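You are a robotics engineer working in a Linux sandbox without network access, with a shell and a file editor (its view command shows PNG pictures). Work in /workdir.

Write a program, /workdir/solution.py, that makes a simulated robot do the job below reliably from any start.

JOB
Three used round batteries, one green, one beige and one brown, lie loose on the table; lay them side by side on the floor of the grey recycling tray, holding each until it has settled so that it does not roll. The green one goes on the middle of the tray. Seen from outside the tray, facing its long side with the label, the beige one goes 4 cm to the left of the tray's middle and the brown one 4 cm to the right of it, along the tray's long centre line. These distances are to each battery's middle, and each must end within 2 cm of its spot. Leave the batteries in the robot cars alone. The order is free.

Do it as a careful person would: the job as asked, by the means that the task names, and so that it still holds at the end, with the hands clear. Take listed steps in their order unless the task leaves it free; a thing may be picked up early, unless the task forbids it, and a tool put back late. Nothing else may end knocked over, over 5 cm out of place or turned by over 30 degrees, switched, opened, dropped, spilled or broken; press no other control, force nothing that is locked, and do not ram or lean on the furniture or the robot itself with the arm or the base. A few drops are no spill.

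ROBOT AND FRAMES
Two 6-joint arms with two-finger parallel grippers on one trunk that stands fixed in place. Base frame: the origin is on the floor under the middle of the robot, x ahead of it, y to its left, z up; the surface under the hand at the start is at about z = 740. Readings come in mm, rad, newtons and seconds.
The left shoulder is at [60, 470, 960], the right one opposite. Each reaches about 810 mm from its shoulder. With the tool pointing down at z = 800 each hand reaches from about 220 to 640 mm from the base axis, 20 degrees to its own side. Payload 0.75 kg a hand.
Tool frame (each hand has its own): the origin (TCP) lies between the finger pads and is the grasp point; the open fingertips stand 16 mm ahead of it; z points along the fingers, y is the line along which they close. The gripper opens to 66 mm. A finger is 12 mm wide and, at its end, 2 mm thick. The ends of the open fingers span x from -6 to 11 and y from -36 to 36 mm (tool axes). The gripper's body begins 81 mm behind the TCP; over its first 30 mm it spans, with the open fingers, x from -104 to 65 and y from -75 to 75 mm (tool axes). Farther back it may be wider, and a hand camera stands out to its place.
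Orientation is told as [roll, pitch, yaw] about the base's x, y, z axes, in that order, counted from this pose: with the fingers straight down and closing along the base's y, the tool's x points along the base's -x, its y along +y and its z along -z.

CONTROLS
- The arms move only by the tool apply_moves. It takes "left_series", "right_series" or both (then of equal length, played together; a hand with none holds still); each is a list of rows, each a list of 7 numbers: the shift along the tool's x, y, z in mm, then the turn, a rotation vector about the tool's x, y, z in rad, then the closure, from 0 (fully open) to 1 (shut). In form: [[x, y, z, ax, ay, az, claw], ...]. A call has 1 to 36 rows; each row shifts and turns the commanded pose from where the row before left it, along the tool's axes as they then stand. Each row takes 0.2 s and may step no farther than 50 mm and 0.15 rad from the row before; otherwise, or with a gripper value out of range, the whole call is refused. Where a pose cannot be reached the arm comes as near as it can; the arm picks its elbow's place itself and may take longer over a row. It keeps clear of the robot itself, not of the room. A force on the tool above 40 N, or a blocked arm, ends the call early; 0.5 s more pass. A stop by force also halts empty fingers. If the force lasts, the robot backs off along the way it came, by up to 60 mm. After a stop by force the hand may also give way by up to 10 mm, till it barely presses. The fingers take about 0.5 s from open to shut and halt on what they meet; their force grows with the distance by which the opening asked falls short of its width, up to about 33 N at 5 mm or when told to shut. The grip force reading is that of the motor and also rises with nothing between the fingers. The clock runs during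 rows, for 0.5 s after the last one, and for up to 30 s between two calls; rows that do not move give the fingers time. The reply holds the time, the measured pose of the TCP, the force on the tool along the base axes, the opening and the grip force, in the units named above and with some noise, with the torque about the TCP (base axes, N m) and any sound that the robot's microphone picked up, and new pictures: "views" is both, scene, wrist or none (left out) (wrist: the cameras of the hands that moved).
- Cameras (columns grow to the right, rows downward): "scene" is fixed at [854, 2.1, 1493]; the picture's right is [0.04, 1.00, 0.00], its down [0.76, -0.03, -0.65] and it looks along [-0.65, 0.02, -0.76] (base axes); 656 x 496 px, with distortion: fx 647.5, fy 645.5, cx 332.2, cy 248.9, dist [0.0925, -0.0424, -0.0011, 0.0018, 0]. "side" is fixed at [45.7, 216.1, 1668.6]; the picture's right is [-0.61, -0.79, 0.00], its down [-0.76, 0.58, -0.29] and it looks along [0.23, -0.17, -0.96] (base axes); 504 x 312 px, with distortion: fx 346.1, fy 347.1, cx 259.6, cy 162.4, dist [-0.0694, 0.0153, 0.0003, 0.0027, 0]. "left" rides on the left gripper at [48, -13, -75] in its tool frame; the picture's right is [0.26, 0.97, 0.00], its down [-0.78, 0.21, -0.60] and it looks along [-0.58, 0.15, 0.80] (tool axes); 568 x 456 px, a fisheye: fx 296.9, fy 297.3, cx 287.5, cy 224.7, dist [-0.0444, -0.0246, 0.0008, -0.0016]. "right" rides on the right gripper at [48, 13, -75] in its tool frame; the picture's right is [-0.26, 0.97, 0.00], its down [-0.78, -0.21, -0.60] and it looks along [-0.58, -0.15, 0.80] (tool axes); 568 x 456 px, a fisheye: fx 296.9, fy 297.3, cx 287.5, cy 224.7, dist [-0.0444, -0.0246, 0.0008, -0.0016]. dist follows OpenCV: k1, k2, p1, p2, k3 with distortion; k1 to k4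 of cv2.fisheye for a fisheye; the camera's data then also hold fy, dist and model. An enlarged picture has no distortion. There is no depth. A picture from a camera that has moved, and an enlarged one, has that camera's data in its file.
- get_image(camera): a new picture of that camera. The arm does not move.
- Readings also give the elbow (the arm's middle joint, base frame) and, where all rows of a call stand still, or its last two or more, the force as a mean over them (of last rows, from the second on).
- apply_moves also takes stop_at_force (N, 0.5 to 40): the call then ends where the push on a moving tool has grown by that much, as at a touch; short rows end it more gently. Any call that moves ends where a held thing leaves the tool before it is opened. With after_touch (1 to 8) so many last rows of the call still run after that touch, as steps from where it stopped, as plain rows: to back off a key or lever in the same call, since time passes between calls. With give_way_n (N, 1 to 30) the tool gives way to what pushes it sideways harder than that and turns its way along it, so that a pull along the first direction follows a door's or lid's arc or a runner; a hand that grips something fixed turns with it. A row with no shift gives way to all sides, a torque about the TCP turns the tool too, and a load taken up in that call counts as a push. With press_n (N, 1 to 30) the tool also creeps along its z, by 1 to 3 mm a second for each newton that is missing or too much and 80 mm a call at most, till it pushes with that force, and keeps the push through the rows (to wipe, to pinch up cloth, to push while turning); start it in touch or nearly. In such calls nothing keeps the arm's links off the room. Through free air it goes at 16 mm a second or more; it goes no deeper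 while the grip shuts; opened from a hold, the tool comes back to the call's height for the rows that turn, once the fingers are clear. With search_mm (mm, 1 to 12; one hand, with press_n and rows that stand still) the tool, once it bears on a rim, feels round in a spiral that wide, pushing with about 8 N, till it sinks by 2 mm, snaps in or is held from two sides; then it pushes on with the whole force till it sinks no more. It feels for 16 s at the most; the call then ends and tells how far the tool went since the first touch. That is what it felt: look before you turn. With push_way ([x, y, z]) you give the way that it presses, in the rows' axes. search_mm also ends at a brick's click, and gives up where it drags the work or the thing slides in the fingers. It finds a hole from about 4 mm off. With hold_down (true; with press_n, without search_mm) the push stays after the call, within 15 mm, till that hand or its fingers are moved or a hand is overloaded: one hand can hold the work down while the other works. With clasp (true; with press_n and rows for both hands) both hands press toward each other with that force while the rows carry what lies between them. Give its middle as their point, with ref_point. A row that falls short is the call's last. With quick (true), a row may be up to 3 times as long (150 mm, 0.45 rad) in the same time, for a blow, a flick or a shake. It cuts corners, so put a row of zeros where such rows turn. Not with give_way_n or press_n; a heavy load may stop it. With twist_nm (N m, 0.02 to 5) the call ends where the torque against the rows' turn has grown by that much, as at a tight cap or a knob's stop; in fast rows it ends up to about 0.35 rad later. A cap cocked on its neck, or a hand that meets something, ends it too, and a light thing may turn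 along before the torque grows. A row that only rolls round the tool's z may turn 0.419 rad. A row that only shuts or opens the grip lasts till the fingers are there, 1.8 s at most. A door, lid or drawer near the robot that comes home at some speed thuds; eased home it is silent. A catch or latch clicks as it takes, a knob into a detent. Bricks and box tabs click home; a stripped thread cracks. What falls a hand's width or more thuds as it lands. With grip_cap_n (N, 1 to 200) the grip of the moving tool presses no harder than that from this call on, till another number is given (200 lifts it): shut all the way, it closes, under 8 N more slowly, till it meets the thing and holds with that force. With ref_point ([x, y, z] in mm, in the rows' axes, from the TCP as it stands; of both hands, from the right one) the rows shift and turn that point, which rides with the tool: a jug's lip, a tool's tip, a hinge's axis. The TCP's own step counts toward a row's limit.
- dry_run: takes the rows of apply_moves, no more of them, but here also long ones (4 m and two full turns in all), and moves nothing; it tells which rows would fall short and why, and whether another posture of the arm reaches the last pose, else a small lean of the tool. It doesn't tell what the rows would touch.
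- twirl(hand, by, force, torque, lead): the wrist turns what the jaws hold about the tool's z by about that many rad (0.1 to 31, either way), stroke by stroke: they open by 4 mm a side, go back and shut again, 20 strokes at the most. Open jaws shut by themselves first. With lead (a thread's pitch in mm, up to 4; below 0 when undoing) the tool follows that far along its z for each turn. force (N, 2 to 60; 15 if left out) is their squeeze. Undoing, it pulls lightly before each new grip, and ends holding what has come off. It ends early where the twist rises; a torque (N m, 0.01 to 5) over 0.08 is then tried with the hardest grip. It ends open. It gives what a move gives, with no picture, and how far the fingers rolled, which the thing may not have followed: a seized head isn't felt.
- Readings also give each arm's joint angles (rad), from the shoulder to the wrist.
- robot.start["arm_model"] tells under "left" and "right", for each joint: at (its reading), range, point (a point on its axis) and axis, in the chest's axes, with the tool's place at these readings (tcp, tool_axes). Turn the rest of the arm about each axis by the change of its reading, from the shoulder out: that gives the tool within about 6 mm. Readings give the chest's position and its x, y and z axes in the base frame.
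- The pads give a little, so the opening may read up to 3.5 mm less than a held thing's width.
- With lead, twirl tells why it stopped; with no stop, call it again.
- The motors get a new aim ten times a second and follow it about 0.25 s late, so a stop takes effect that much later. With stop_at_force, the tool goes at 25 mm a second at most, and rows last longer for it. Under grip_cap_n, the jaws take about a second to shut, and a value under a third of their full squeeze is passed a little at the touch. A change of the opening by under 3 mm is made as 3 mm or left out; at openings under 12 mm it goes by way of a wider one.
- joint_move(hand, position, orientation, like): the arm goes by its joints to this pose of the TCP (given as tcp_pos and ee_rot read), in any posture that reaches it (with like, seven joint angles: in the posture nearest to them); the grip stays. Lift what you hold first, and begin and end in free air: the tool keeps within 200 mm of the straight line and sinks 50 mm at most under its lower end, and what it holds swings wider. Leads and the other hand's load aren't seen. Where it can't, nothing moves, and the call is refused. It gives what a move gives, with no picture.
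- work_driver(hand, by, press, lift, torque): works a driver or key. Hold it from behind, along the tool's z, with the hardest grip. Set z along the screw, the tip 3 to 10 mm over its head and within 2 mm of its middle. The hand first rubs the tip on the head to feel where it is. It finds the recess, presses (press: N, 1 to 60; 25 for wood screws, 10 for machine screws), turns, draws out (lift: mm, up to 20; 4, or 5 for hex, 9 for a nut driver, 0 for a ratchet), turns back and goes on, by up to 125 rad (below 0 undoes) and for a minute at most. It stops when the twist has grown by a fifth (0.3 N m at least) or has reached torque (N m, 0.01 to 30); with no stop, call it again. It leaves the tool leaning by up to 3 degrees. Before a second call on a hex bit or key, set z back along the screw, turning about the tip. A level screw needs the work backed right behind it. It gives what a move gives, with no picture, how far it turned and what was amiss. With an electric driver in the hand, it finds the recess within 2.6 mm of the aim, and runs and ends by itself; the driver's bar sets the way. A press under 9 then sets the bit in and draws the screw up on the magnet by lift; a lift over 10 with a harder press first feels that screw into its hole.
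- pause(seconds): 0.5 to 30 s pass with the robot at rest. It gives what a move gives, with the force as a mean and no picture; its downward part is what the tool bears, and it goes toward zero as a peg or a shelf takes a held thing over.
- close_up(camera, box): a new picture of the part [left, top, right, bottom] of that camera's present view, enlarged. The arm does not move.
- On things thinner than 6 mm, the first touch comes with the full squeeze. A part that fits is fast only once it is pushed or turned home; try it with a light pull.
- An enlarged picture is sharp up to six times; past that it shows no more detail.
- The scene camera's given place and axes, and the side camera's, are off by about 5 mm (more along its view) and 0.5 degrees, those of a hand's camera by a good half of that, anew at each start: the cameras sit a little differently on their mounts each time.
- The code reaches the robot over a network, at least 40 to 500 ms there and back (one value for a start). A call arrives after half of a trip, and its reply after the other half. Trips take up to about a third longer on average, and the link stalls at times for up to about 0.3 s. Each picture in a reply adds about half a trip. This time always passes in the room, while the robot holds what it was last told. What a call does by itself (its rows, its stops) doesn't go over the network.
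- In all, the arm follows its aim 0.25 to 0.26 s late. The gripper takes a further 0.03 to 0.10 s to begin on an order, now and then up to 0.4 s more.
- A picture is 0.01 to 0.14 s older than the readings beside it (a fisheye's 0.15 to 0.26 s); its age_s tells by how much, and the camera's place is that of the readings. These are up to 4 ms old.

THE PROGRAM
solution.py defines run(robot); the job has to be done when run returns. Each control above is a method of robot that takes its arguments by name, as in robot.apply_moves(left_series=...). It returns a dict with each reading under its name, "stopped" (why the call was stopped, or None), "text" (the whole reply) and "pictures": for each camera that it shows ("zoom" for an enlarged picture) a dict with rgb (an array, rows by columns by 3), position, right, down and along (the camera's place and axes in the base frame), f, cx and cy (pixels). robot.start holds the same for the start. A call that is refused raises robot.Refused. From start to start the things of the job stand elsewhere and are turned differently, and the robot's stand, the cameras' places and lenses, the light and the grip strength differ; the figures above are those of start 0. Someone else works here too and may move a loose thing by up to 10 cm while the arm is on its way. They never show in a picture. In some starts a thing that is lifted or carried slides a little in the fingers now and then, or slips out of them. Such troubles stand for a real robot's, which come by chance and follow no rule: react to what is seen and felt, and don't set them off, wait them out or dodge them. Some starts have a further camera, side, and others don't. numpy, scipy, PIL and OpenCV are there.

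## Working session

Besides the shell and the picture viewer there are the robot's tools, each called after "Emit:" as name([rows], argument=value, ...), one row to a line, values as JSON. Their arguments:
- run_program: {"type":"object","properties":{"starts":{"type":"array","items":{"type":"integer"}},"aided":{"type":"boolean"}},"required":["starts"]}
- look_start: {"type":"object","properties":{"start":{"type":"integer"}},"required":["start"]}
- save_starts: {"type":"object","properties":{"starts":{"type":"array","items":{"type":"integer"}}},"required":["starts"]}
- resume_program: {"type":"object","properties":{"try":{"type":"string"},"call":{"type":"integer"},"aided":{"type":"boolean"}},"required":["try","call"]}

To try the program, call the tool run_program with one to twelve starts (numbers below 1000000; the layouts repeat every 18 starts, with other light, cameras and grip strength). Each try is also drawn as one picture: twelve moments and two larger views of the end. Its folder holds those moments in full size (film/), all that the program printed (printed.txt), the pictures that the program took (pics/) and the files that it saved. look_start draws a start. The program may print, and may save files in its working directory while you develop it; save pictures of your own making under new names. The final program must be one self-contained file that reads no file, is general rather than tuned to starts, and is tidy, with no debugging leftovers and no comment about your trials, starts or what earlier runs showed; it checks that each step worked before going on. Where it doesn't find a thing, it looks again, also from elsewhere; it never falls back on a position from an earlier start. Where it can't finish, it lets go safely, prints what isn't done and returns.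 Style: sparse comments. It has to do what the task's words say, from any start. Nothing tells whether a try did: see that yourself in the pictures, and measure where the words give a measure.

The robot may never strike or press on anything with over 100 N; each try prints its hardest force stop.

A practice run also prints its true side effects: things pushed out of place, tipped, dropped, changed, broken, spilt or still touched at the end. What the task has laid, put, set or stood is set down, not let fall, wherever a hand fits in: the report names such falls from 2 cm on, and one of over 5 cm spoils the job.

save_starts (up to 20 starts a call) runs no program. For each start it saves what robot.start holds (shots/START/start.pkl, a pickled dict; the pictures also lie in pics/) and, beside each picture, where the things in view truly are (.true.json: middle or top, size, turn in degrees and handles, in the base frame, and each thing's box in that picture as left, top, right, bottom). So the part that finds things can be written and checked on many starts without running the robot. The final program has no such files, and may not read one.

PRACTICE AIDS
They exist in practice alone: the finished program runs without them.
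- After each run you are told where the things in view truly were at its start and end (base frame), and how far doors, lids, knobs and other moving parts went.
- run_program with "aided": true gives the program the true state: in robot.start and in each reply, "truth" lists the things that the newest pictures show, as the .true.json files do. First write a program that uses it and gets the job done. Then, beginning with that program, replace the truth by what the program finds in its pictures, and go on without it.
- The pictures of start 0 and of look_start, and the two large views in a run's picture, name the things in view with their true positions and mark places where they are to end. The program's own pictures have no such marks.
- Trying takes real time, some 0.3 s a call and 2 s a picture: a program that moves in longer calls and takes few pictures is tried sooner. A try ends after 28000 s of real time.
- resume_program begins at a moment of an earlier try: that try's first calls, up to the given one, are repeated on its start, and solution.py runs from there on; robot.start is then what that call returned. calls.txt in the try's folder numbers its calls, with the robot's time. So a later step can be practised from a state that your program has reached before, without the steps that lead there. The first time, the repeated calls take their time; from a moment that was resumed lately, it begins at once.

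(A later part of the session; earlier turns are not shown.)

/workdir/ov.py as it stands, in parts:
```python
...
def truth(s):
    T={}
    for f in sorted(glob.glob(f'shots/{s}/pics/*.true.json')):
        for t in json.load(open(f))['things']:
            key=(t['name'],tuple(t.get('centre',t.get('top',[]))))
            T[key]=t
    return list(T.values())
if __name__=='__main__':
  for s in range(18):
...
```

View /tmp/m0.png

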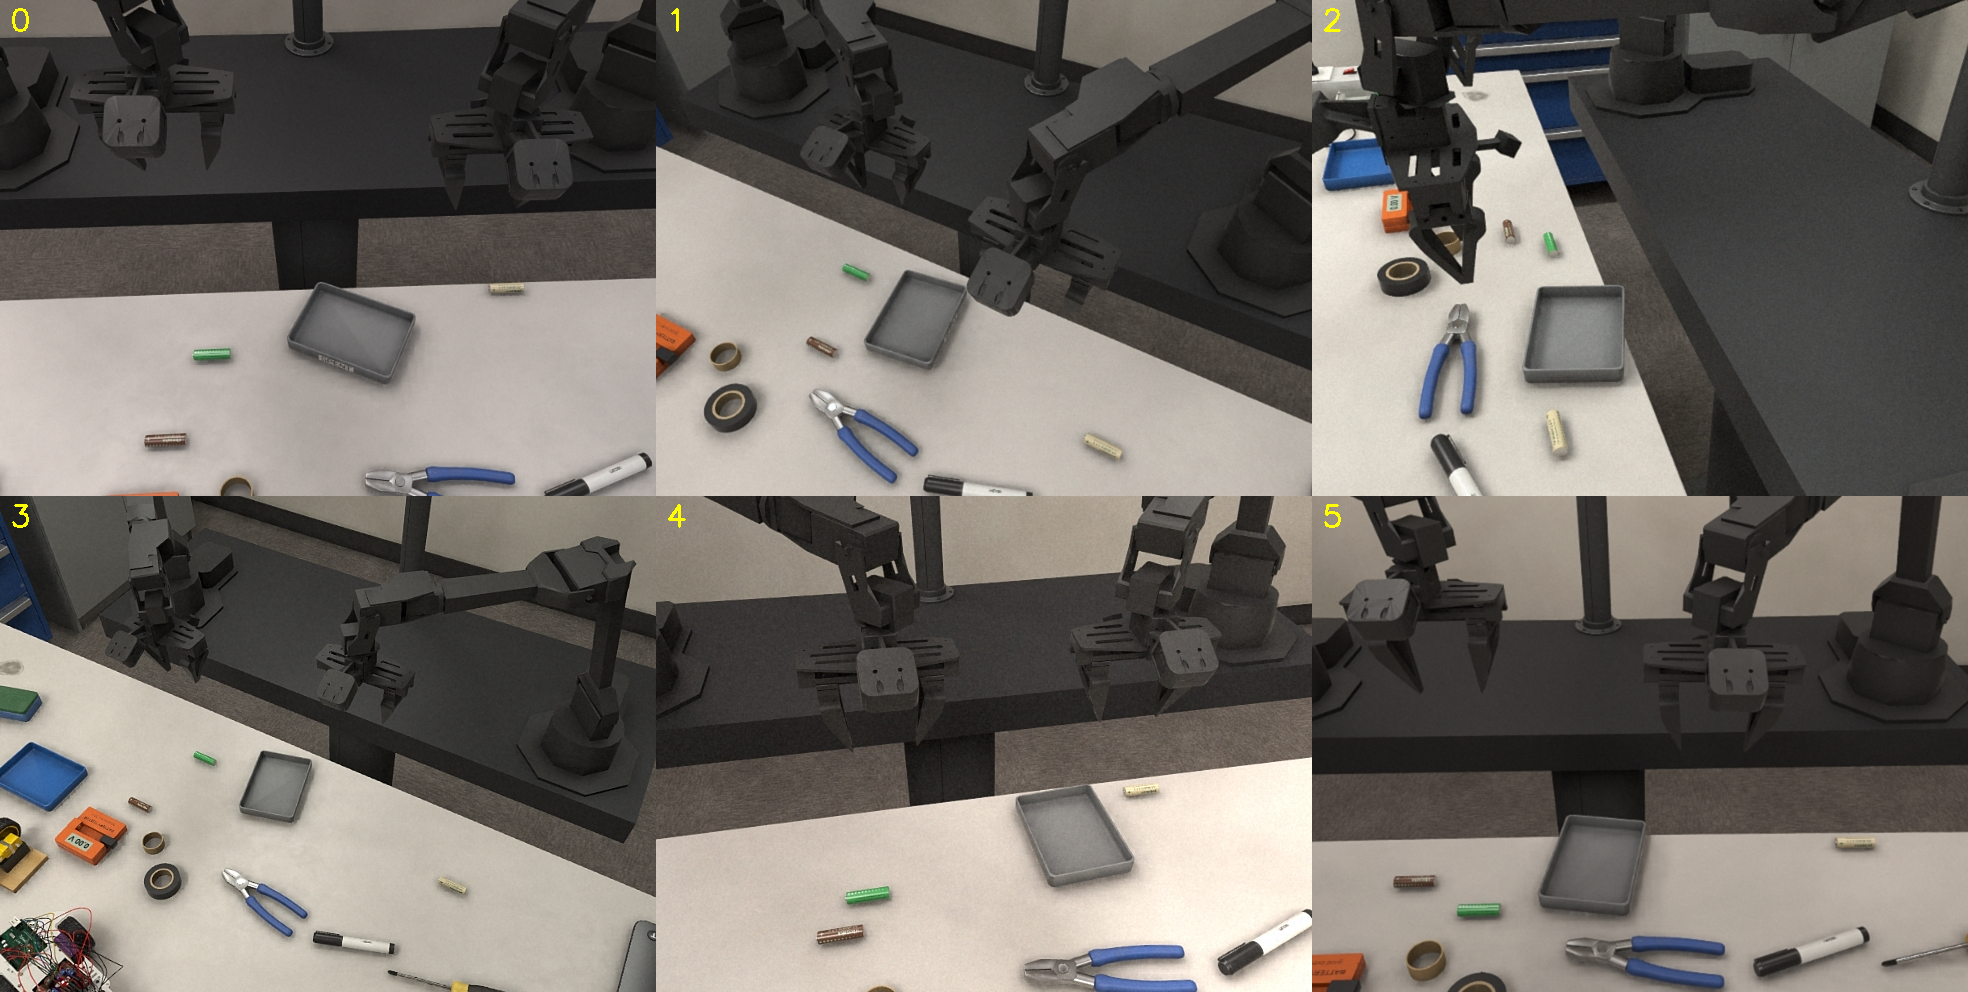

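View /tmp/m1.png

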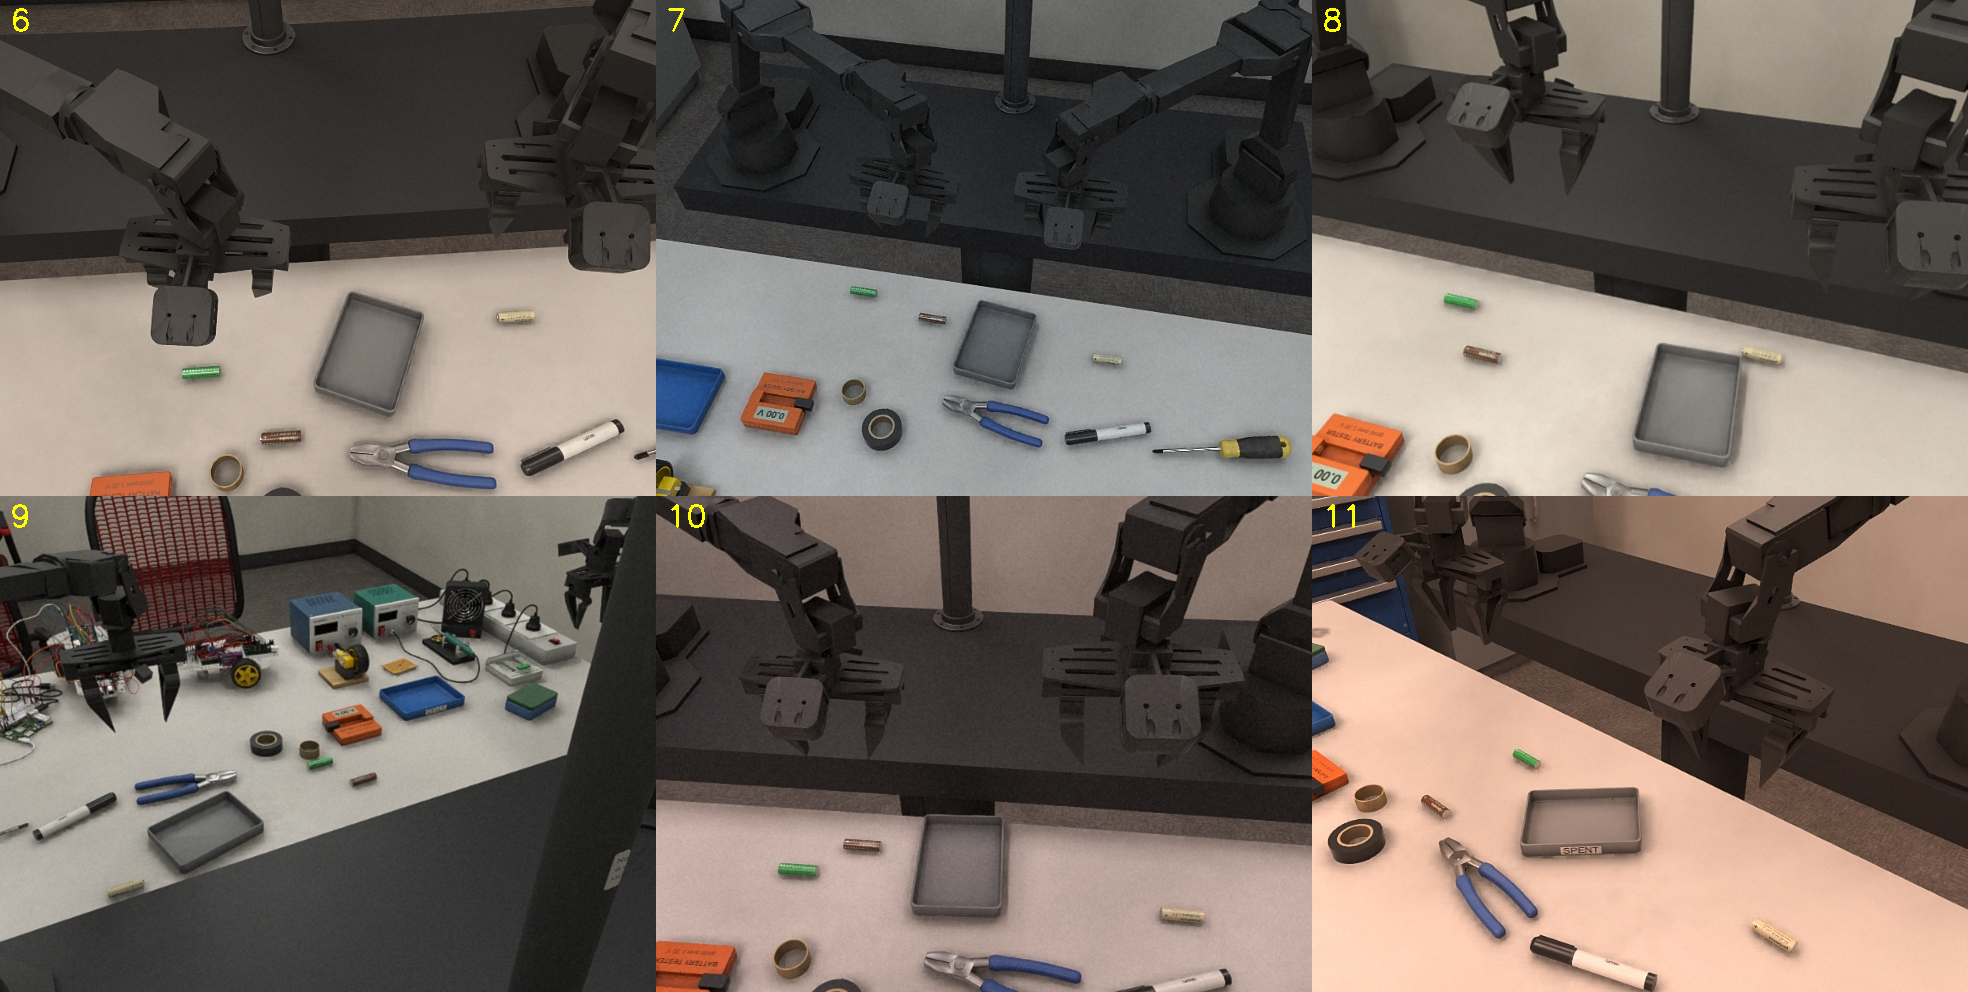

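View /tmp/m2.png

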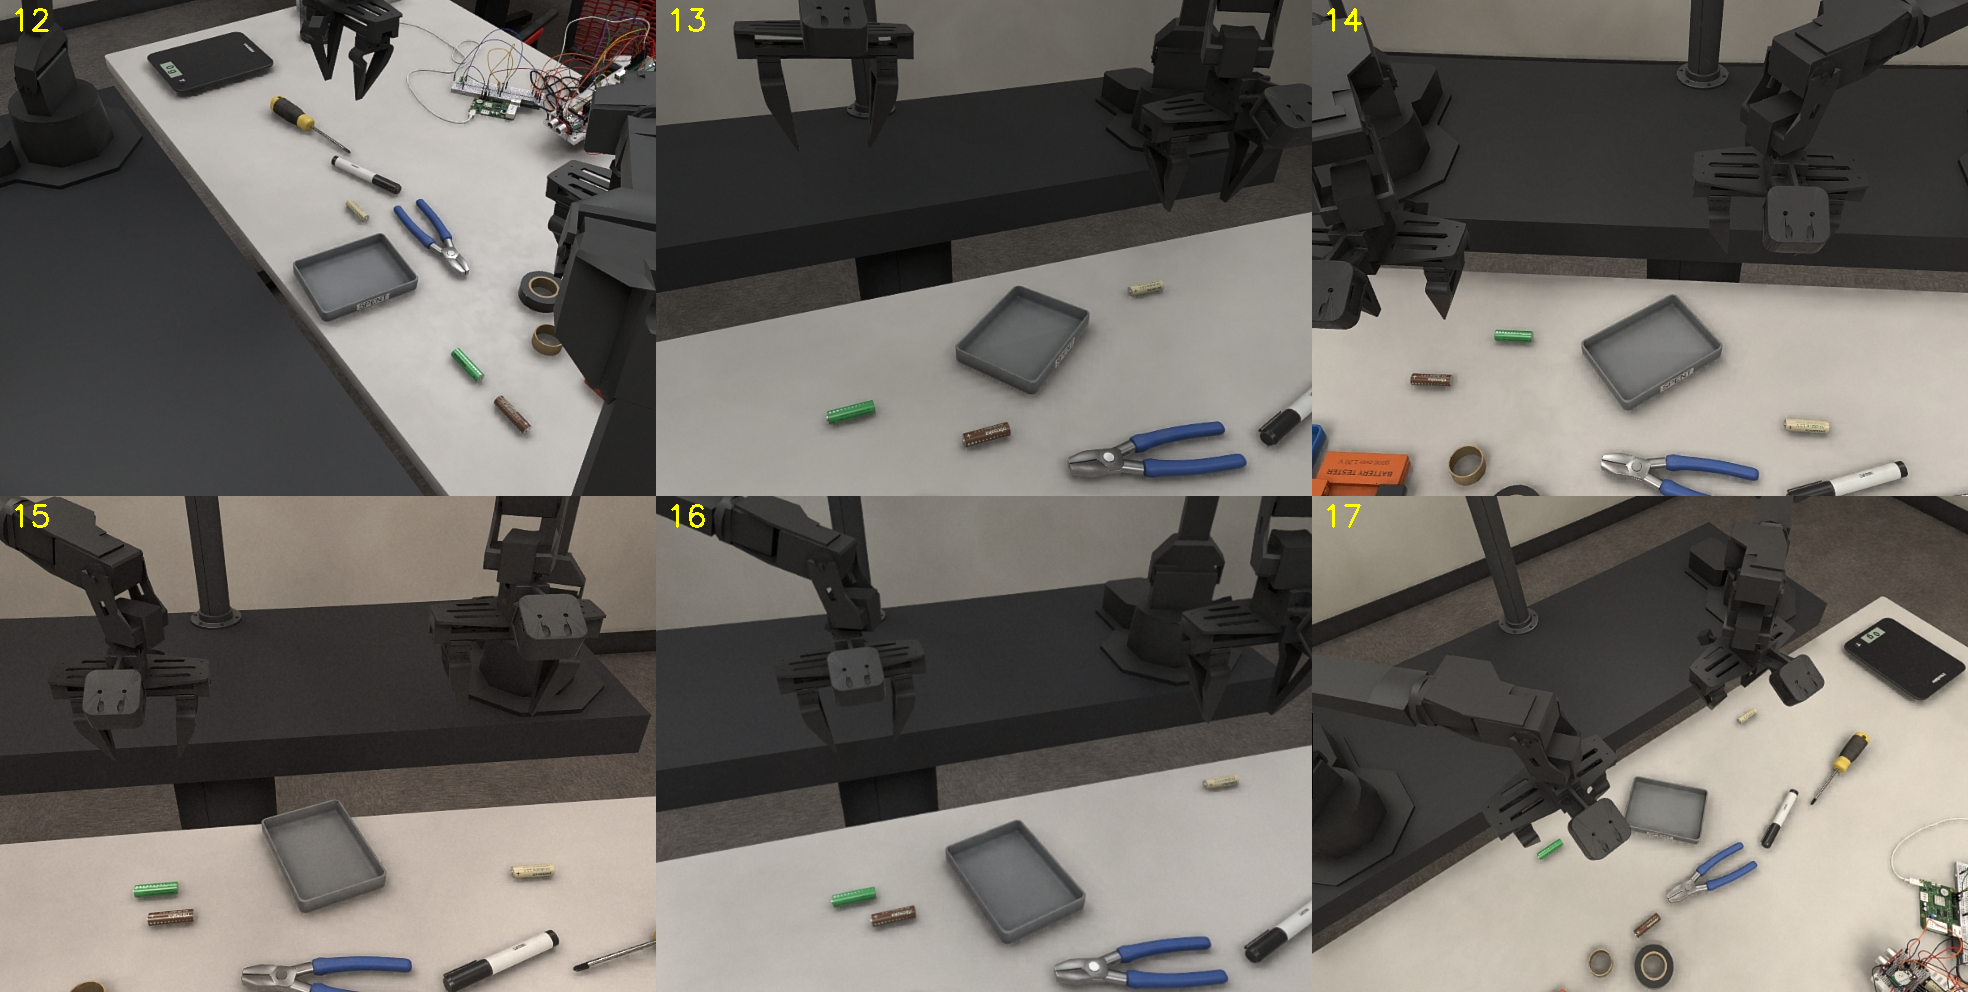

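```bash
cd /workdir; cat > mos.py <<'E'
import cv2,numpy as np,sys
def mosaic(files,out,cols=3,size=None,labels=None):
    ims=[]
    for i,f in enumerate(files):
        im=cv2.imread(f) if isinstance(f,str) else f.copy()
        if im is None: im=np.zeros((100,100,3),np.uint8)
        if size is None: size=(im.shape[1],im.shape[0])
        im=cv2.resize(im,size,interpolation=cv2.INTER_AREA if im.shape[1]>size[0] else cv2.INTER_CUBIC)
        cv2.putText(im,str(labels[i]) if labels else (f[-28:] if isinstance(f,str) else str(i)),(5,18),0,0.55,(0,255,255),1); ims.append(im)
    while len(ims)%cols: ims.append(np.zeros_like(ims[0]))
    cv2.imwrite(out,np.vstack([np.hstack(ims[i:i+cols]) for i in range(0,len(ims),cols)]))
if __name__=='__main__':
    mosaic(sys.argv[3:],sys.argv[1],int(sys.argv[2]))
E
python3 mos.py /tmp/a.png 3 shots/{1,4,9}/pics/000_left.png shots/{1,4,9}/pics/000_right.png
python3 mos.py /tmp/b.png 4 shots/{1,2,3,4,5,6,7,8,9,10,11,12}/pics/000_side.png
python3 - <<'E'
import pickle,numpy as np
np.set_printoptions(precision=3,suppress=True)
for s in range(18):
    d=pickle.load(open(f'shots/{s}/start.pkl','rb'))
    p=d['pictures']
    print(s,d['left_ee_rot'],d['right_ee_rot'],d['chest position'],p['side']['position'],p['side']['f'],p['left']['f'],p['left']['model'],p['left']['rgb'].shape,p['right']['f'],d['arm_model']['left']['point'][1])
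E
```

```text
0 [0.009, 0.01, 0.0] [-0.011, 0.008, 0.002] [-0.0, -0.1, 959.9] [  45.7  216.1 1668.6] 346.1 296.9 fisheye (456, 568, 3) 296.9 [60.0, 470.0, 0.0]
1 [0.007, 0.007, -0.002] [-0.01, 0.009, 0.002] [-0.0, 0.3, 959.7] [ 514.9   53.6 2005.9] 405.0 296.9 fisheye (456, 568, 3) 296.9 [60.0, 470.0, 0.0]
2 [0.01, 0.011, -0.003] [-0.007, 0.007, 0.0] [-0.0, 0.2, 959.9] [  26.   210.1 1577.9] 353.0 296.9 fisheye (456, 568, 3) 296.9 [60.0, 470.0, 0.0]
3 [0.011, 0.008, 0.0] [-0.007, 0.007, 0.002] [0.0, -0.0, 959.8] [ 178.6   61.2 1762.6] 379.9 296.9 fisheye (456, 568, 3) 296.9 [60.0, 470.0, 0.0]
4 [0.008, 0.011, 0.0] [-0.01, 0.011, 0.002] [-0.0, -0.2, 960.0] [ 430.4 -118.2 1667.5] 305.6 296.9 fisheye (456, 568, 3) 296.9 [60.0, 470.0, 0.0]
5 [0.009, 0.007, -0.002] [-0.009, 0.007, 0.003] [0.0, 0.2, 960.0] [ 387.6  132.7 1695.6] 405.0 296.9 fisheye (456, 568, 3) 296.9 [60.0, 470.0, 0.0]
6 [0.003, 0.009, 0.0] [-0.013, 0.007, -0.002] [0.1, -0.2, 960.2] [  46.4  178.4 1623.9] 351.5 296.9 fisheye (456, 568, 3) 296.9 [60.0, 470.0, 0.0]
7 [0.007, 0.009, 0.0] [-0.009, 0.009, 0.002] [-0.0, 0.2, 960.0] [ 102.1   -9.2 1660.3] 339.6 296.9 fisheye (456, 568, 3) 296.9 [60.0, 470.0, 0.0]
8 [0.007, 0.008, 0.0] [-0.012, 0.007, 0.002] [-0.1, 0.2, 959.9] [  36.3  264.1 1645.4] 405.0 296.9 fisheye (456, 568, 3) 296.9 [60.0, 470.0, 0.0]
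9 [0.007, 0.005, -0.002] [0.005, 0.01, -0.002] [0.1, 0.1, 960.1] [ -37.6 -210.2 1854. ] 366.4 296.9 fisheye (456, 568, 3) 296.9 [60.0, 470.0, 0.0]
10 [0.007, 0.007, 0.0] [-0.012, 0.007, 0.002] [-0.0, -0.2, 959.9] [ -52.5  302.6 1626.3] 381.6 296.9 fisheye (456, 568, 3) 296.9 [60.0, 470.0, 0.0]
11 [0.003, 0.012, -0.002] [-0.01, 0.007, 0.002] [0.0, -0.1, 960.1] [ 183.6  100.9 1681.5] 405.0 296.9 fisheye (456, 568, 3) 296.9 [60.0, 470.0, 0.0]
12 [0.007, 0.008, 0.0] [-0.003, 0.012, 0.002] [-0.1, 0.1, 960.1] [ 152.3  -31.2 2011.5] 405.0 296.9 fisheye (456, 568, 3) 296.9 [60.0, 470.0, 0.0]
13 [0.005, 0.009, -0.002] [-0.007, 0.008, 0.0] [-0.0, 0.2, 959.9] [  62.5  240.6 1587. ] 312.0 296.9 fisheye (456, 568, 3) 296.9 [60.0, 470.0, 0.0]
14 [0.012, 0.005, 0.0] [-0.007, 0.009, 0.002] [0.0, -0.1, 960.1] [ 114.6 -214.8 1669.7] 405.0 296.9 fisheye (456, 568, 3) 296.9 [60.0, 470.0, 0.0]
15 [0.005, 0.009, -0.002] [-0.01, 0.005, 0.0] [0.1, -0.0, 960.0] [ 200.6  414.3 1637.7] 338.3 296.9 fisheye (456, 568, 3) 296.9 [60.0, 470.0, 0.0]
16 [0.007, 0.009, -0.001] [-0.012, 0.005, 0.0] [-0.1, -0.1, 960.0] [ 315.3  380.9 2024. ] 405.0 296.9 fisheye (456, 568, 3) 296.9 [60.0, 470.0, 0.0]
17 [0.012, 0.009, -0.002] [-0.005, 0.004, 0.002] [-0.0, -0.1, 960.0] [ -30.    86.8 1664.5] 359.4 296.9 fisheye (456, 568, 3) 296.9 [60.0, 470.0, 0.0]
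```

View /tmp/a.png

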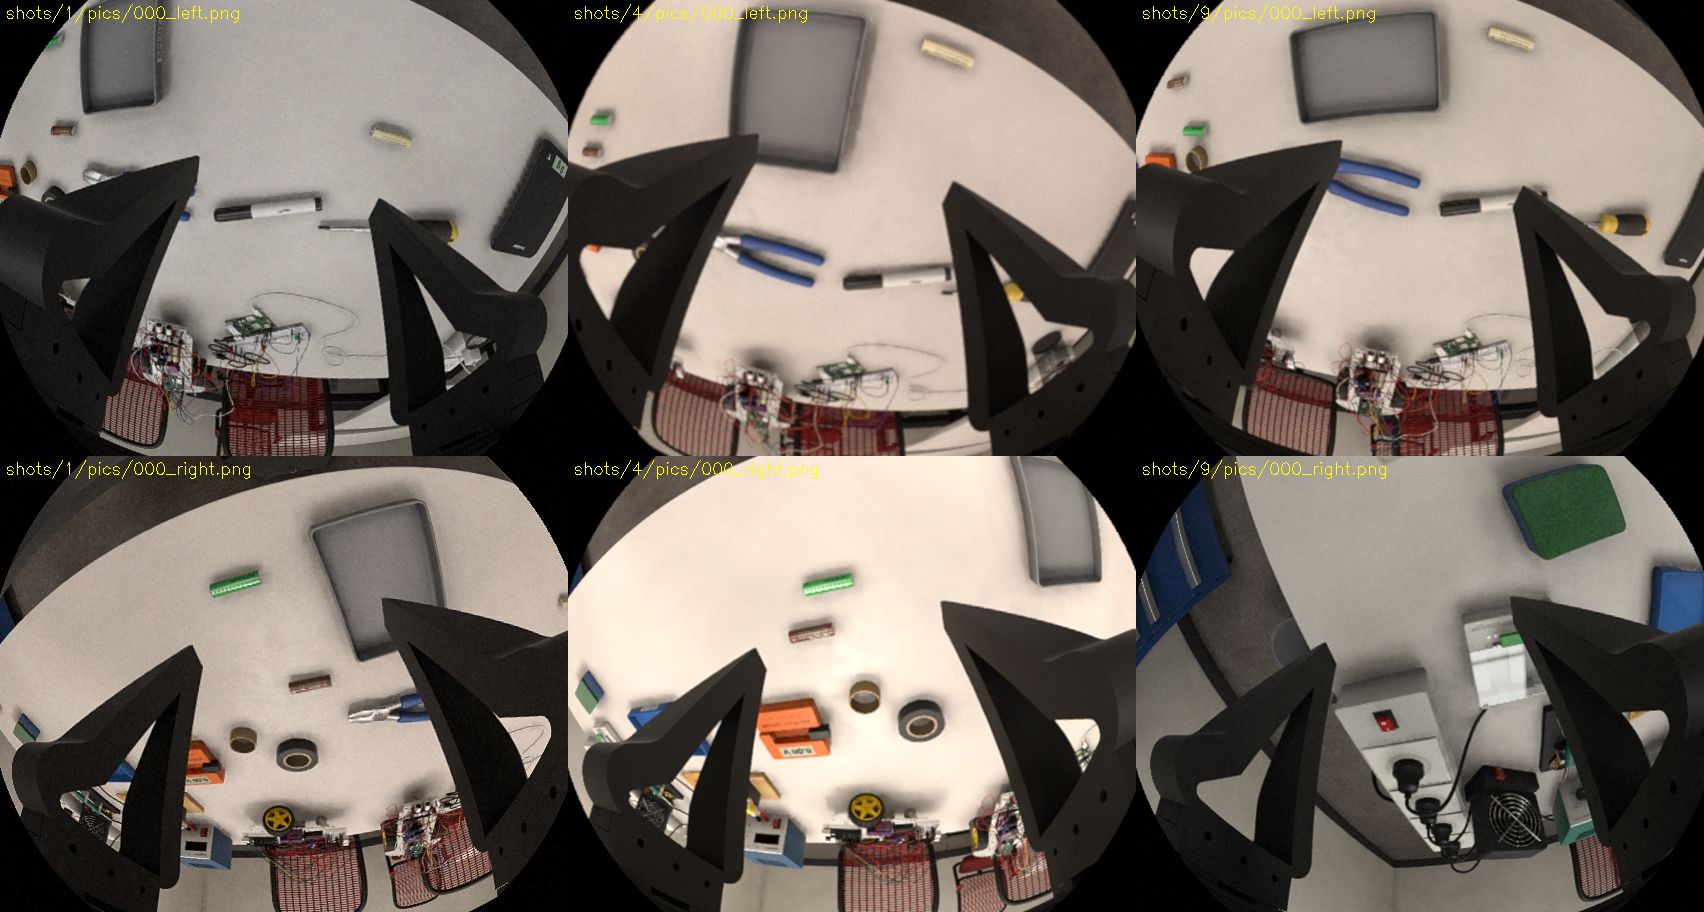

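View /tmp/b.png

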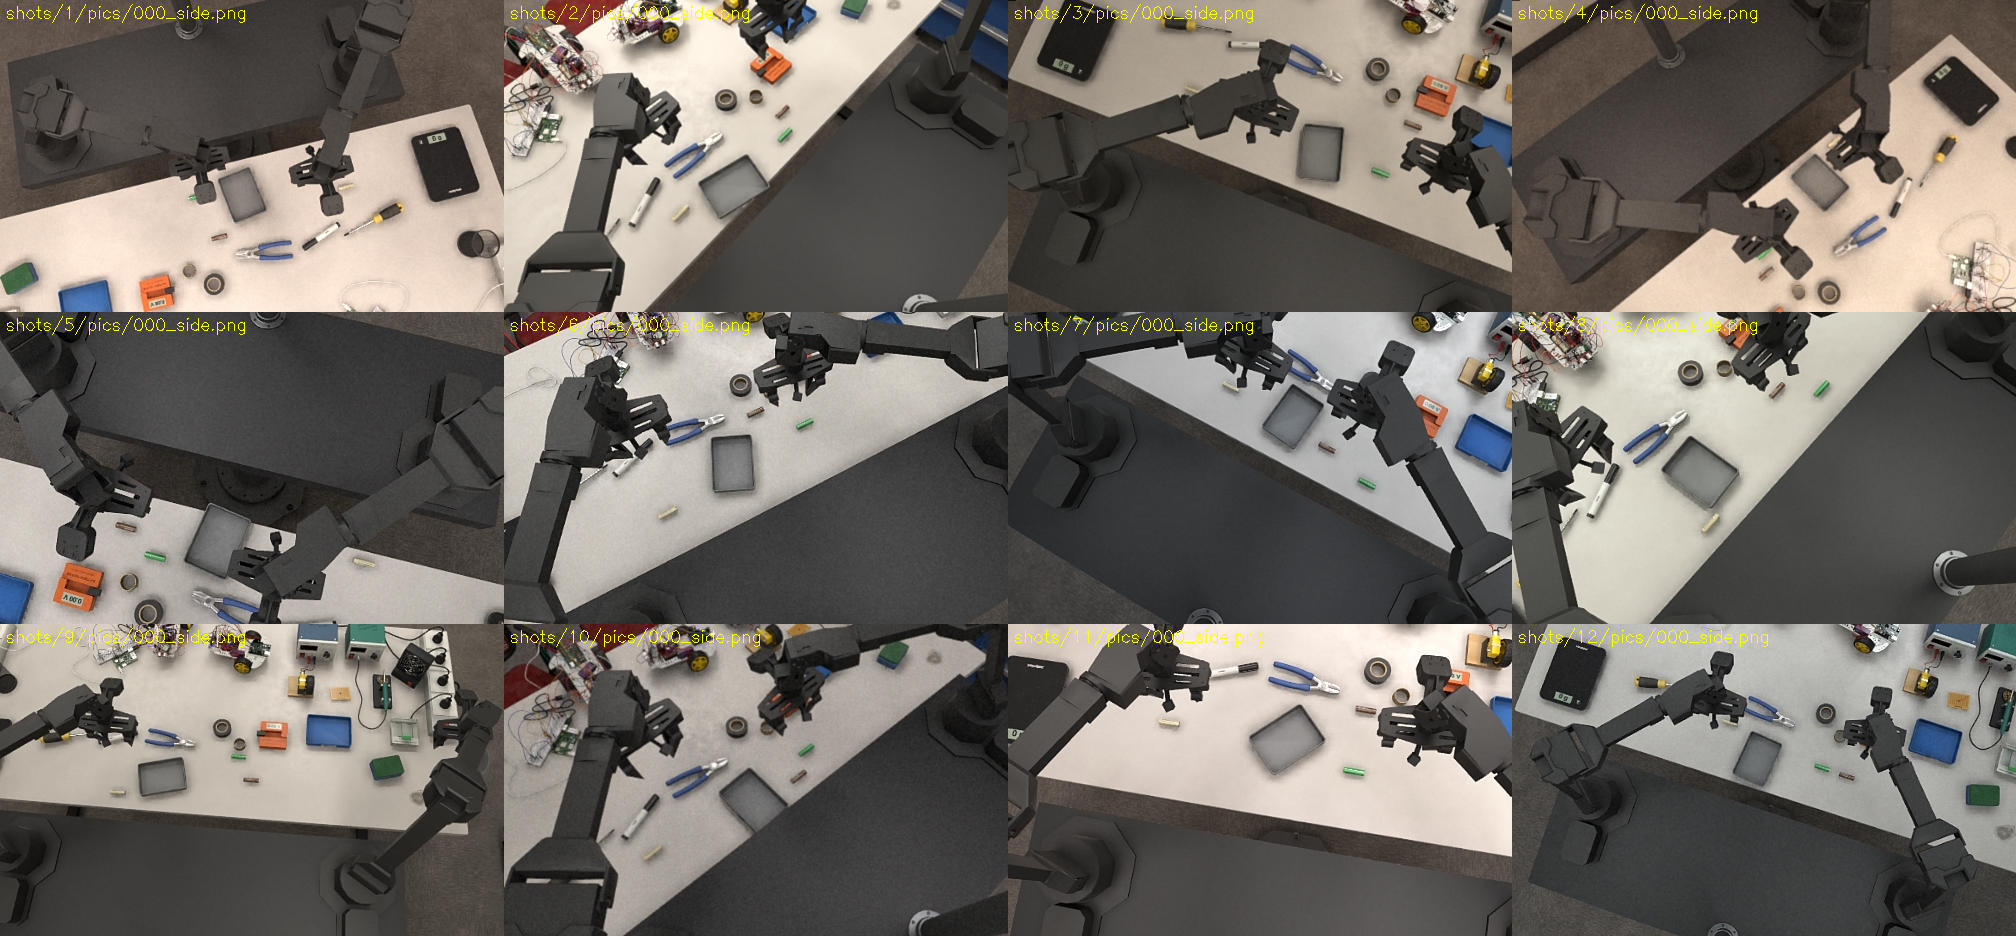

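```bash
cd /workdir; cat > geo.py <<'E'
import numpy as np,cv2
def project(p,X):
    X=np.asarray(X,float); R=np.array([p['right'],p['down'],p['along']]); c=(X-p['position'])@R.T
    z=np.maximum(c[...,2],1e-6); x=c[...,0]/z; y=c[...,1]/z; d=p.get('dist')
    if p.get('model')=='fisheye':
        r=np.hypot(c[...,0],c[...,1])+1e-9; t=np.arctan2(r,c[...,2]); t2=t*t
        s=t*(1+t2*(d[0]+t2*(d[1]+t2*(d[2]+t2*d[3]))))/r; x=c[...,0]*s; y=c[...,1]*s
    elif d is not None:
        r2=x*x+y*y; k=1+r2*(d[0]+r2*(d[1]+r2*d[4]))
        x,y=x*k+2*d[2]*x*y+d[3]*(r2+2*x*x), y*k+d[2]*(r2+2*y*y)+2*d[3]*x*y
    return np.stack([p['f']*x+p['cx'],p.get('fy',p['f'])*y+p['cy']],-1)
E
python3 - <<'E'
import pickle,json,numpy as np
from geo import *
from scipy.spatial.transform import Rotation as Rot
from scipy.optimize import least_squares
np.set_printoptions(precision=1,suppress=True,linewidth=200)
for s in range(8):
    d=pickle.load(open(f'shots/{s}/start.pkl','rb'))
    for c in ['scene','left','right']:
        p=d['pictures'][c]; out=[]
        for t in json.load(open(f'shots/{s}/pics/000_{c}.true.json'))['things']:
            if 'box' in t and t['name'] in('alkaline battery','rechargeable battery','empty tape core','insulating tape'):
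                b=np.array(t['box']); 
                if b[2]<p['rgb'].shape[1] and b[0]>0 and b[3]<p['rgb'].shape[0]: out.append((b[:2]+b[2:])/2-project(p,t['centre']))
        print(s,c,*out)
from ov import truth
for s in range(18):
    T=truth(s); tr=[t for t in T if t['name']=='grey recycling tray'][0]; c=np.array(tr['centre'][:2]); a=np.radians(tr['yaw']); u=np.array([np.cos(a),np.sin(a)])
    L=np.array([60,470]);R=np.array([60,-470]); n=np.linalg.norm
    B=[np.array(t['centre'][:2]) for t in T if t['name'] in('alkaline battery','rechargeable battery')]
    print(s,'yaw',tr['yaw'],'spots(beige,green,brown) L',np.array([n(c+k*u-L) for k in(-40,0,40)]),'R',np.array([n(c+k*u-R) for k in(-40,0,40)]),'batt',[(int(n(b-L)),int(n(b-R))) for b in B])
E
```

```text
0 scene [2.3 0.2] [-1.2 -0.4] [ 4.  -0.8]
0 left [ 10.9 -10.1] [15.8  3.4] [  9.2 -11.4]
0 right [3.6 1.4] [-0.8 -0.9] [3.8 0.2] [ 3.7 -0.4] [ 2.6 -1.1]
1 scene [0.9 2.2] [1.3 4.9] [0.3 2.3] [-0.4  1.7] [-1.1  2.9]
1 left [1.8 7.6] [ 8.5 -1.8] [7.3 6.9] [7.7 7. ] [ 7.8 -5.9]
1 right [-12.6 -11.1] [-10.5 -12.6] [-10.2 -14. ] [ -9.1 -16.1]
2 scene [3.2 2.5] [2.1 2.2] [3.2 1.9] [5.5 0.4] [3.8 1.4]
2 left [-5.2 10.8] [-6.4  0.4] [-2.3 10.5] [-0.5 10.5] [1.7 8.1]
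2 right [ -2.6 -12. ] [ -0.9 -19.9] [ -0.3 -10.6] [  5.4 -12.7] [  6.7 -15.5]
3 scene [-1.3 -3.9] [-1.  -4.1] [-1.1 -3.3] [-1.3 -4.1] [-1.2 -3.8]
3 left [-10.   -0.7] [ -4.3 -11.4] [-10.3  -2.3]
3 right [-18.    9.5] [-4.3 10.1] [-2.5  3. ] [-1.5 -2. ]
4 scene [-0.5 -1. ] [-3.3 -0. ] [-0.1 -1.1]
4 left [1.3 2.6] [1.4 2.2] [1.4 2.3] [-6.3 -0.3]
4 right [-1.6 -7.8] [1. 4.] [-3.3 -8.3] [-6.9 -5.7] [-6.6 -2.8]
5 scene [4.  6.1] [6.1 3.6] [4.7 6.2] [4. 6.]
5 left [10.3  2.2] [8.7 7.2] [8.7 0.4] [9.1 1.5] [  5.4 -16.2]
5 right [-7.3  6.3] [-16.7 -16.4] [-6.3 13.5] [-2.7  7. ] [-2.3  2.4]
6 scene [ 7.2 -0.1] [ 5.4 -0.7] [ 6.4 -1. ] [ 7.4 -1.4]
6 left [21.3 17.3] [23.1  2.2] [29.2 15. ] [30.4 12.3]
6 right [10.9  9.2] [-15.  -24.9] [12.6 -2.3] [21.   2.5] [22.5 -3.4]
7 scene [-0.9  0. ] [-2.8  0.4] [-2.2  0.2] [-2.2 -0.4] [-2.6 -0.5]
7 left [-9.2 10.9] [-12.8   4.5] [-12.2  10.9]
7 right [  4.3 -33.1] [ 14.7 -11.6] [ 10.1 -30.9] [  3.2 -32.7] [  4.1 -31.3]
0 yaw 64.0 spots(beige,green,brown) L [543.7 523.8 506.4] R [562.5 602.3 642.2] batt [(698, 468), (310, 782), (799, 533)]
1 yaw -172.0 spots(beige,green,brown) L [537.6 518.9 502.8] R [610.5 585.3 561.8] batt [(626, 450), (359, 899), (662, 571)]
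2 yaw -105.0 spots(beige,green,brown) L [467.  495.6 525.7] R [590.7 551.3 511.9] batt [(677, 380), (410, 697), (743, 378)]
3 yaw 15.0 spots(beige,green,brown) L [564.4 573.8 585.9] R [504.  533.1 563.5] batt [(727, 408), (346, 897), (838, 513)]
4 yaw -176.0 spots(beige,green,brown) L [512.1 486.3 462.6] R [688.7 665.8 644.7] batt [(729, 494), (351, 748), (781, 514)]
5 yaw -9.0 spots(beige,green,brown) L [509.5 535.1 562.4] R [554.1 567.5 583.4] batt [(685, 505), (277, 864), (740, 410)]
6 yaw 157.0 spots(beige,green,brown) L [484.4 448.7 413.8] R [657.8 654.8 654.3] batt [(644, 470), (281, 830), (608, 608)]
7 yaw 173.0 spots(beige,green,brown) L [539.5 511.2 484.6] R [626.8 610.1 595.7] batt [(712, 355), (369, 780), (597, 488)]
8 yaw 5.0 spots(beige,green,brown) L [389.2 412.5 438.2] R [678.8 697.1 717.3] batt [(684, 352), (293, 731), (643, 461)]
9 yaw 104.0 spots(beige,green,brown) L [478.5 442.4 407.1] R [640.1 670.5 701.8] batt [(689, 525), (300, 775), (692, 436)]
10 yaw -177.0 spots(beige,green,brown) L [475.2 457.1 442. ] R [593.3 575.5 560. ] batt [(655, 406), (291, 847), (572, 443)]
11 yaw 133.0 spots(beige,green,brown) L [556.3 516.3 476.3] R [663.7 672.8 684.1] batt [(621, 508), (364, 922), (715, 607)]
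12 yaw -6.0 spots(beige,green,brown) L [454.2 478.7 505.2] R [591.2 603.8 618.7] batt [(673, 454), (447, 749), (746, 395)]
13 yaw 129.0 spots(beige,green,brown) L [553.1 513.1 473.1] R [620.2 632.8 647.7] batt [(722, 494), (346, 790), (665, 637)]
14 yaw 128.0 spots(beige,green,brown) L [627.7 588.6 549.5] R [473.2 485.3 500.3] batt [(751, 334), (492, 692), (858, 346)]
15 yaw -163.0 spots(beige,green,brown) L [428.8 413.6 401.8] R [683.5 657.6 633.1] batt [(598, 500), (312, 908), (601, 542)]
16 yaw -166.0 spots(beige,green,brown) L [509.3 489.2 471.7] R [691.9 663.7 636.8] batt [(627, 496), (229, 942), (614, 552)]
17 yaw 40.0 spots(beige,green,brown) L [552.7 544.7 539.6] R [508.9 546.4 584.3] batt [(720, 327), (274, 784), (756, 527)]
```

```bash
cd /workdir; cat > solution.py <<'E'
import numpy as np, pickle
from scipy.spatial.transform import Rotation as Rot
np.set_printoptions(precision=1,suppress=True,linewidth=200)
R0=np.diag([-1.,1,-1])
LOG=[]
def pose(r,h):
    return np.array(r[h+'_tcp_pos'],float), Rot.from_euler('xyz',r[h+'_ee_rot']).as_matrix()@R0
def ori(yaw): return Rot.from_euler('z',yaw,degrees=True).as_matrix()@R0
class Arm:
    def __init__(s,robot,h):
        s.robot,s.h=robot,h; s.p,s.R=pose(robot.start,h); s.c=0
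    def go(s,p=None,R=None,c=None,step=30,still=0,tag='',**kw):
        p=s.p if p is None else np.array(p,float); R=s.R if R is None else R
        if c is not None: s.c=c
        rv=Rot.from_matrix(s.R.T@R).as_rotvec()
        n=max(1,int(np.ceil(max(np.linalg.norm(p-s.p)/step,np.linalg.norm(rv)/0.14))))
        rows=[];Rc=s.R
        for i in range(n):
            rows.append([*map(float,Rc.T@(p-s.p)/n),*map(float,rv/n),s.c]); Rc=Rc@Rot.from_rotvec(rv/n).as_matrix()
        rows+=[[0,0,0,0,0,0,s.c]]*still
        r=s.robot.apply_moves(**{s.h+'_series':rows},**kw)
        s.p,s.R=p,R
        q,Q=pose(r,s.h)
        print(tag,'t',r['t'],'cmd',p,'err',q-p,'rot',np.degrees(Rot.from_matrix(Q@R.T).as_rotvec()),'F',r[s.h+'_force'],'gap',r[s.h+'_finger_gap'],r[s.h+'_gripper_force'],r['stopped'])
        LOG.append((tag,p,R,r))
        return r
def run(robot):
    a=Arm(robot,'right')
    print(robot.start['truth'])
    r=a.go(tag='zero'); print(r['text']); print(r.keys())
    a.go(tag='zero')
    a.go(tag='zero')
    b=np.array([395,-143,747.])
    a.go([395,-143,900],ori(0),tag='900',views='wrist')
    a.go([395,-143,900],ori(90),tag='900 y90',views='wrist')
    a.go(tag='zero',still=3)
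    a.go([395,-143,830],tag='830',views='wrist')
    for i in range(5): a.go(a.p+[2,0,0],tag='+x')
    for i in range(5): a.go(a.p+[-2,0,0],tag='-x')
    for i in range(5): a.go(a.p+[0,2,0],tag='+y')
    for i in range(5): a.go(a.p+[0,-2,0],tag='-y')
    a.go([395,-143,790],tag='790',views='wrist')
    for z in range(780,744,-3):
        r=a.go([395,-143,z],tag='down',still=2)
    r=a.go(tag='look',views='both')
    r=a.go(c=1,still=5,tag='close',views='both'); print(r['text'])
    for z in range(750,775,4): a.go([395,-143,z],tag='up',still=2)
    r=a.go([395,-143,800],tag='lift',views='both');print(r['truth'])
    r=a.go([395,-143,740],tag='touch',stop_at_force=3,step=5,views='both');print(r['text'])
    r=a.go(tag='zero',still=2)
    r=a.go(c=0.6,still=5,tag='open',views='both');print(r['truth'])
    r=a.go(a.p+[0,0,60],tag='up',views='both');print(r['truth'])
    pickle.dump(LOG,open('log.pkl','wb'))
E
```

```text
(no output)
```

Emit:
run_program(starts=[0], aided=true)

```text
start 0: the program ran to its end; ended at 61 s after 54 calls; force stops 0; side effects: none; picture: runs/002_start0/film.png
truly, at the start (base frame, mm): rechargeable battery middle [395.0, -143.0, 747.0], turned -90.0 degrees; grey recycling tray floor top [369.0, 47.0, 742.0], turned 64.0 degrees; alkaline battery middle [301.0, 274.0, 747.0], turned -90.0 degrees; alkaline battery middle [513.0, -189.0, 747.0], turned -90.0 degrees; grey recycling tray middle [369.0, 47.0, 751.0], turned 64.0 degrees; pliers middle [577.0, 137.0, 748.0], turned -98.0 degrees; marker pen middle [580.0, 317.0, 749.0], turned -70.0 degrees; empty tape core middle [585.0, -98.0, 749.0], turned -90.0 degrees; tester plunger middle [625.0, -166.0, 759.0], slid to -0.0 (shut 0.0, open 8.0);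 battery tester middle [625.0, -208.0, 753.0], turned -90.0 degrees; insulating tape middle [640.0, -33.0, 749.0], turned -90.0 degrees; cross screwdriver middle [575.0, 487.0, 755.0], turned -78.0 degrees
truly, at the end (base frame, mm): rechargeable battery middle [391.0, -145.0, 747.0], turned -90.0 degrees; grey recycling tray floor top [369.0, 47.0, 742.0], turned 64.0 degrees; alkaline battery middle [301.0, 274.0, 747.0], turned -90.0 degrees; alkaline battery middle [513.0, -189.0, 747.0], turned -90.0 degrees; grey recycling tray middle [369.0, 47.0, 751.0], turned 64.0 degrees; empty tape core middle [585.0, -98.0, 749.0], turned -90.0 degrees; tester plunger middle [625.0, -166.0, 759.0], slid to -0.0 (shut 0.0, open 8.0); battery tester middle [625.0, -208.0, 753.0], turned -90.0 degrees; insulating tape middle [640.0, -33.0, 749.0], turned -90.0 degrees; pliers middle [577.0, 137.0, 748.0], turned -98.0 degrees; marker pen middle [580.0, 317.0, 749.0], turned -70.0 degrees; blue battery tray middle [605.0, -450.0, 751.0], turned -90.0 degrees; cross screwdriver middle [575.0, 487.0, 755.0], turned -78.0 degrees; drive wheel middle [831.0, -139.0, 773.0], turned to -0.0 degrees (shut 0.0, open 360.0)
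truly, parts that move: tester plunger slides from 0 (shut) to 8 (open) mm: -0 at the start, -0 to -0 on the way, -0 at the end; test wheel turns from 0 (shut) to 360 (open) degrees: -0 at the start, -0 to -0 on the way, -0 at the end; drive wheel turns from 0 (shut) to 360 (open) degrees: -0 at the start, -0 to -0 on the way, -0 at the end
0, -139.0, 773.0], 'now': -0.0, 'shut_open': [0.0, 360.0]}, {'name': 'cross screwdriver', 'centre': [575.0, 487.0, 755.0], 'size': [204.0, 34.0, 31.0], 'yaw': -78.0, 'tilt': 0, 'foot_top_z': [740.0, 771.0], 'handles': [[563.0, 542.0, 755.0]]}]
up t 60.9 cmd [ 395. -143.  800.] err [-6.9 -4.7 32.1] rot [-2.2  2.7  0.1] F [-2.6, -1.2, -7.9] gap 26.8 0.1 None
[{'name': 'rechargeable battery', 'centre': [391.0, -145.0, 747.0], 'size': [50.0, 14.0, 14.0], 'yaw': -90.0, 'tilt': 1, 'foot_top_z': [740.0, 754.0]}, {'name': 'grey recycling tray floor', 'top': [369.0, 47.0, 742.0], 'size': [136.0, 96.0], 'yaw': 64.0}, {'name': 'alkaline battery', 'centre': [301.0, 274.0, 747.0], 'size': [50.0, 14.0, 14.0], 'yaw': -90.0, 'tilt': 0, 'foot_top_z': [740.0, 754.0]}, {'name': 'alkaline battery', 'centre': [513.0, -189.0, 747.0], 'size': [50.0, 14.0, 14.0], 'yaw': -90.0, 'tilt': 0, 'foot_top_z': [740.0, 754.0]}, {'name': 'grey recycling tray', 'centre': [369.0, 47.0, 751.0], 'size': [150.0, 110.0, 22.0], 'yaw': 64.0, 'tilt': 0, 'foot_top_z': [740.0, 762.0]}, {'name': 'empty tape core', 'centre': [585.0, -98.0, 749.0], 'size': [38.0, 38.0, 19.0], 'yaw': -90.0, 'tilt': 0, 'foot_top_z': [740.0, 759.0]}, {'name': 'tester plunger', 'centre': [625.0, -166.0, 759.0], 'handles': [[625.0, -152.0, 760.0]], 'moves': 'slides', 'axis': [0.0, -1.0, 0.0], 'now': -0.0, 'shut_open': [0.0, 8.0]}, {'name': 'battery tester', 'centre': [625.0, -208.0, 753.0], 'size': [90.0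, 90.0, 26.0], 'yaw': -90.0, 'tilt': 0, 'foot_top_z': [740.0, 766.0]}, {'name': 'insulating tape', 'centre': [640.0, -33.0, 749.0], 'size': [62.0, 62.0, 19.0], 'yaw': -90.0, 'tilt': 0, 'foot_top_z': [740.0, 759.0]}, {'name': 'pliers', 'centre': [577.0, 137.0, 748.0], 'size': [173.0, 40.0, 16.0], 'yaw': -98.0, 'tilt': 1, 'foot_top_z': [738.0, 757.0], 'handles': [[591.0, 176.0, 747.0]]}, {'name': 'marker pen', 'centre': [580.0, 317.0, 749.0], 'size': [135.0, 20.0, 18.0], 'yaw': -70.0, 'tilt': 0, 'foot_top_z': [740.0, 758.0]}, {'name': 'blue battery tray', 'centre': [605.0, -450.0, 751.0], 'size': [150.0, 110.0, 22.0], 'yaw': -90.0, 'tilt': 0, 'foot_top_z': [740.0, 762.0]}, {'name': 'cross screwdriver', 'centre': [575.0, 487.0, 755.0], 'size': [204.0, 34.0, 31.0], 'yaw': -78.0, 'tilt': 0, 'foot_top_z': [740.0, 771.0], 'handles': [[563.0, 542.0, 755.0]]}, {'name': 'drive wheel', 'centre': [831.0, -139.0, 773.0], 'moves': 'turns', 'axis': [-0.98, 0.19, 0.0], 'pivot': [831.0, -139.0, 773.0], 'now': -0.0, 'shut_open': [0.0, 360.0]}]
```

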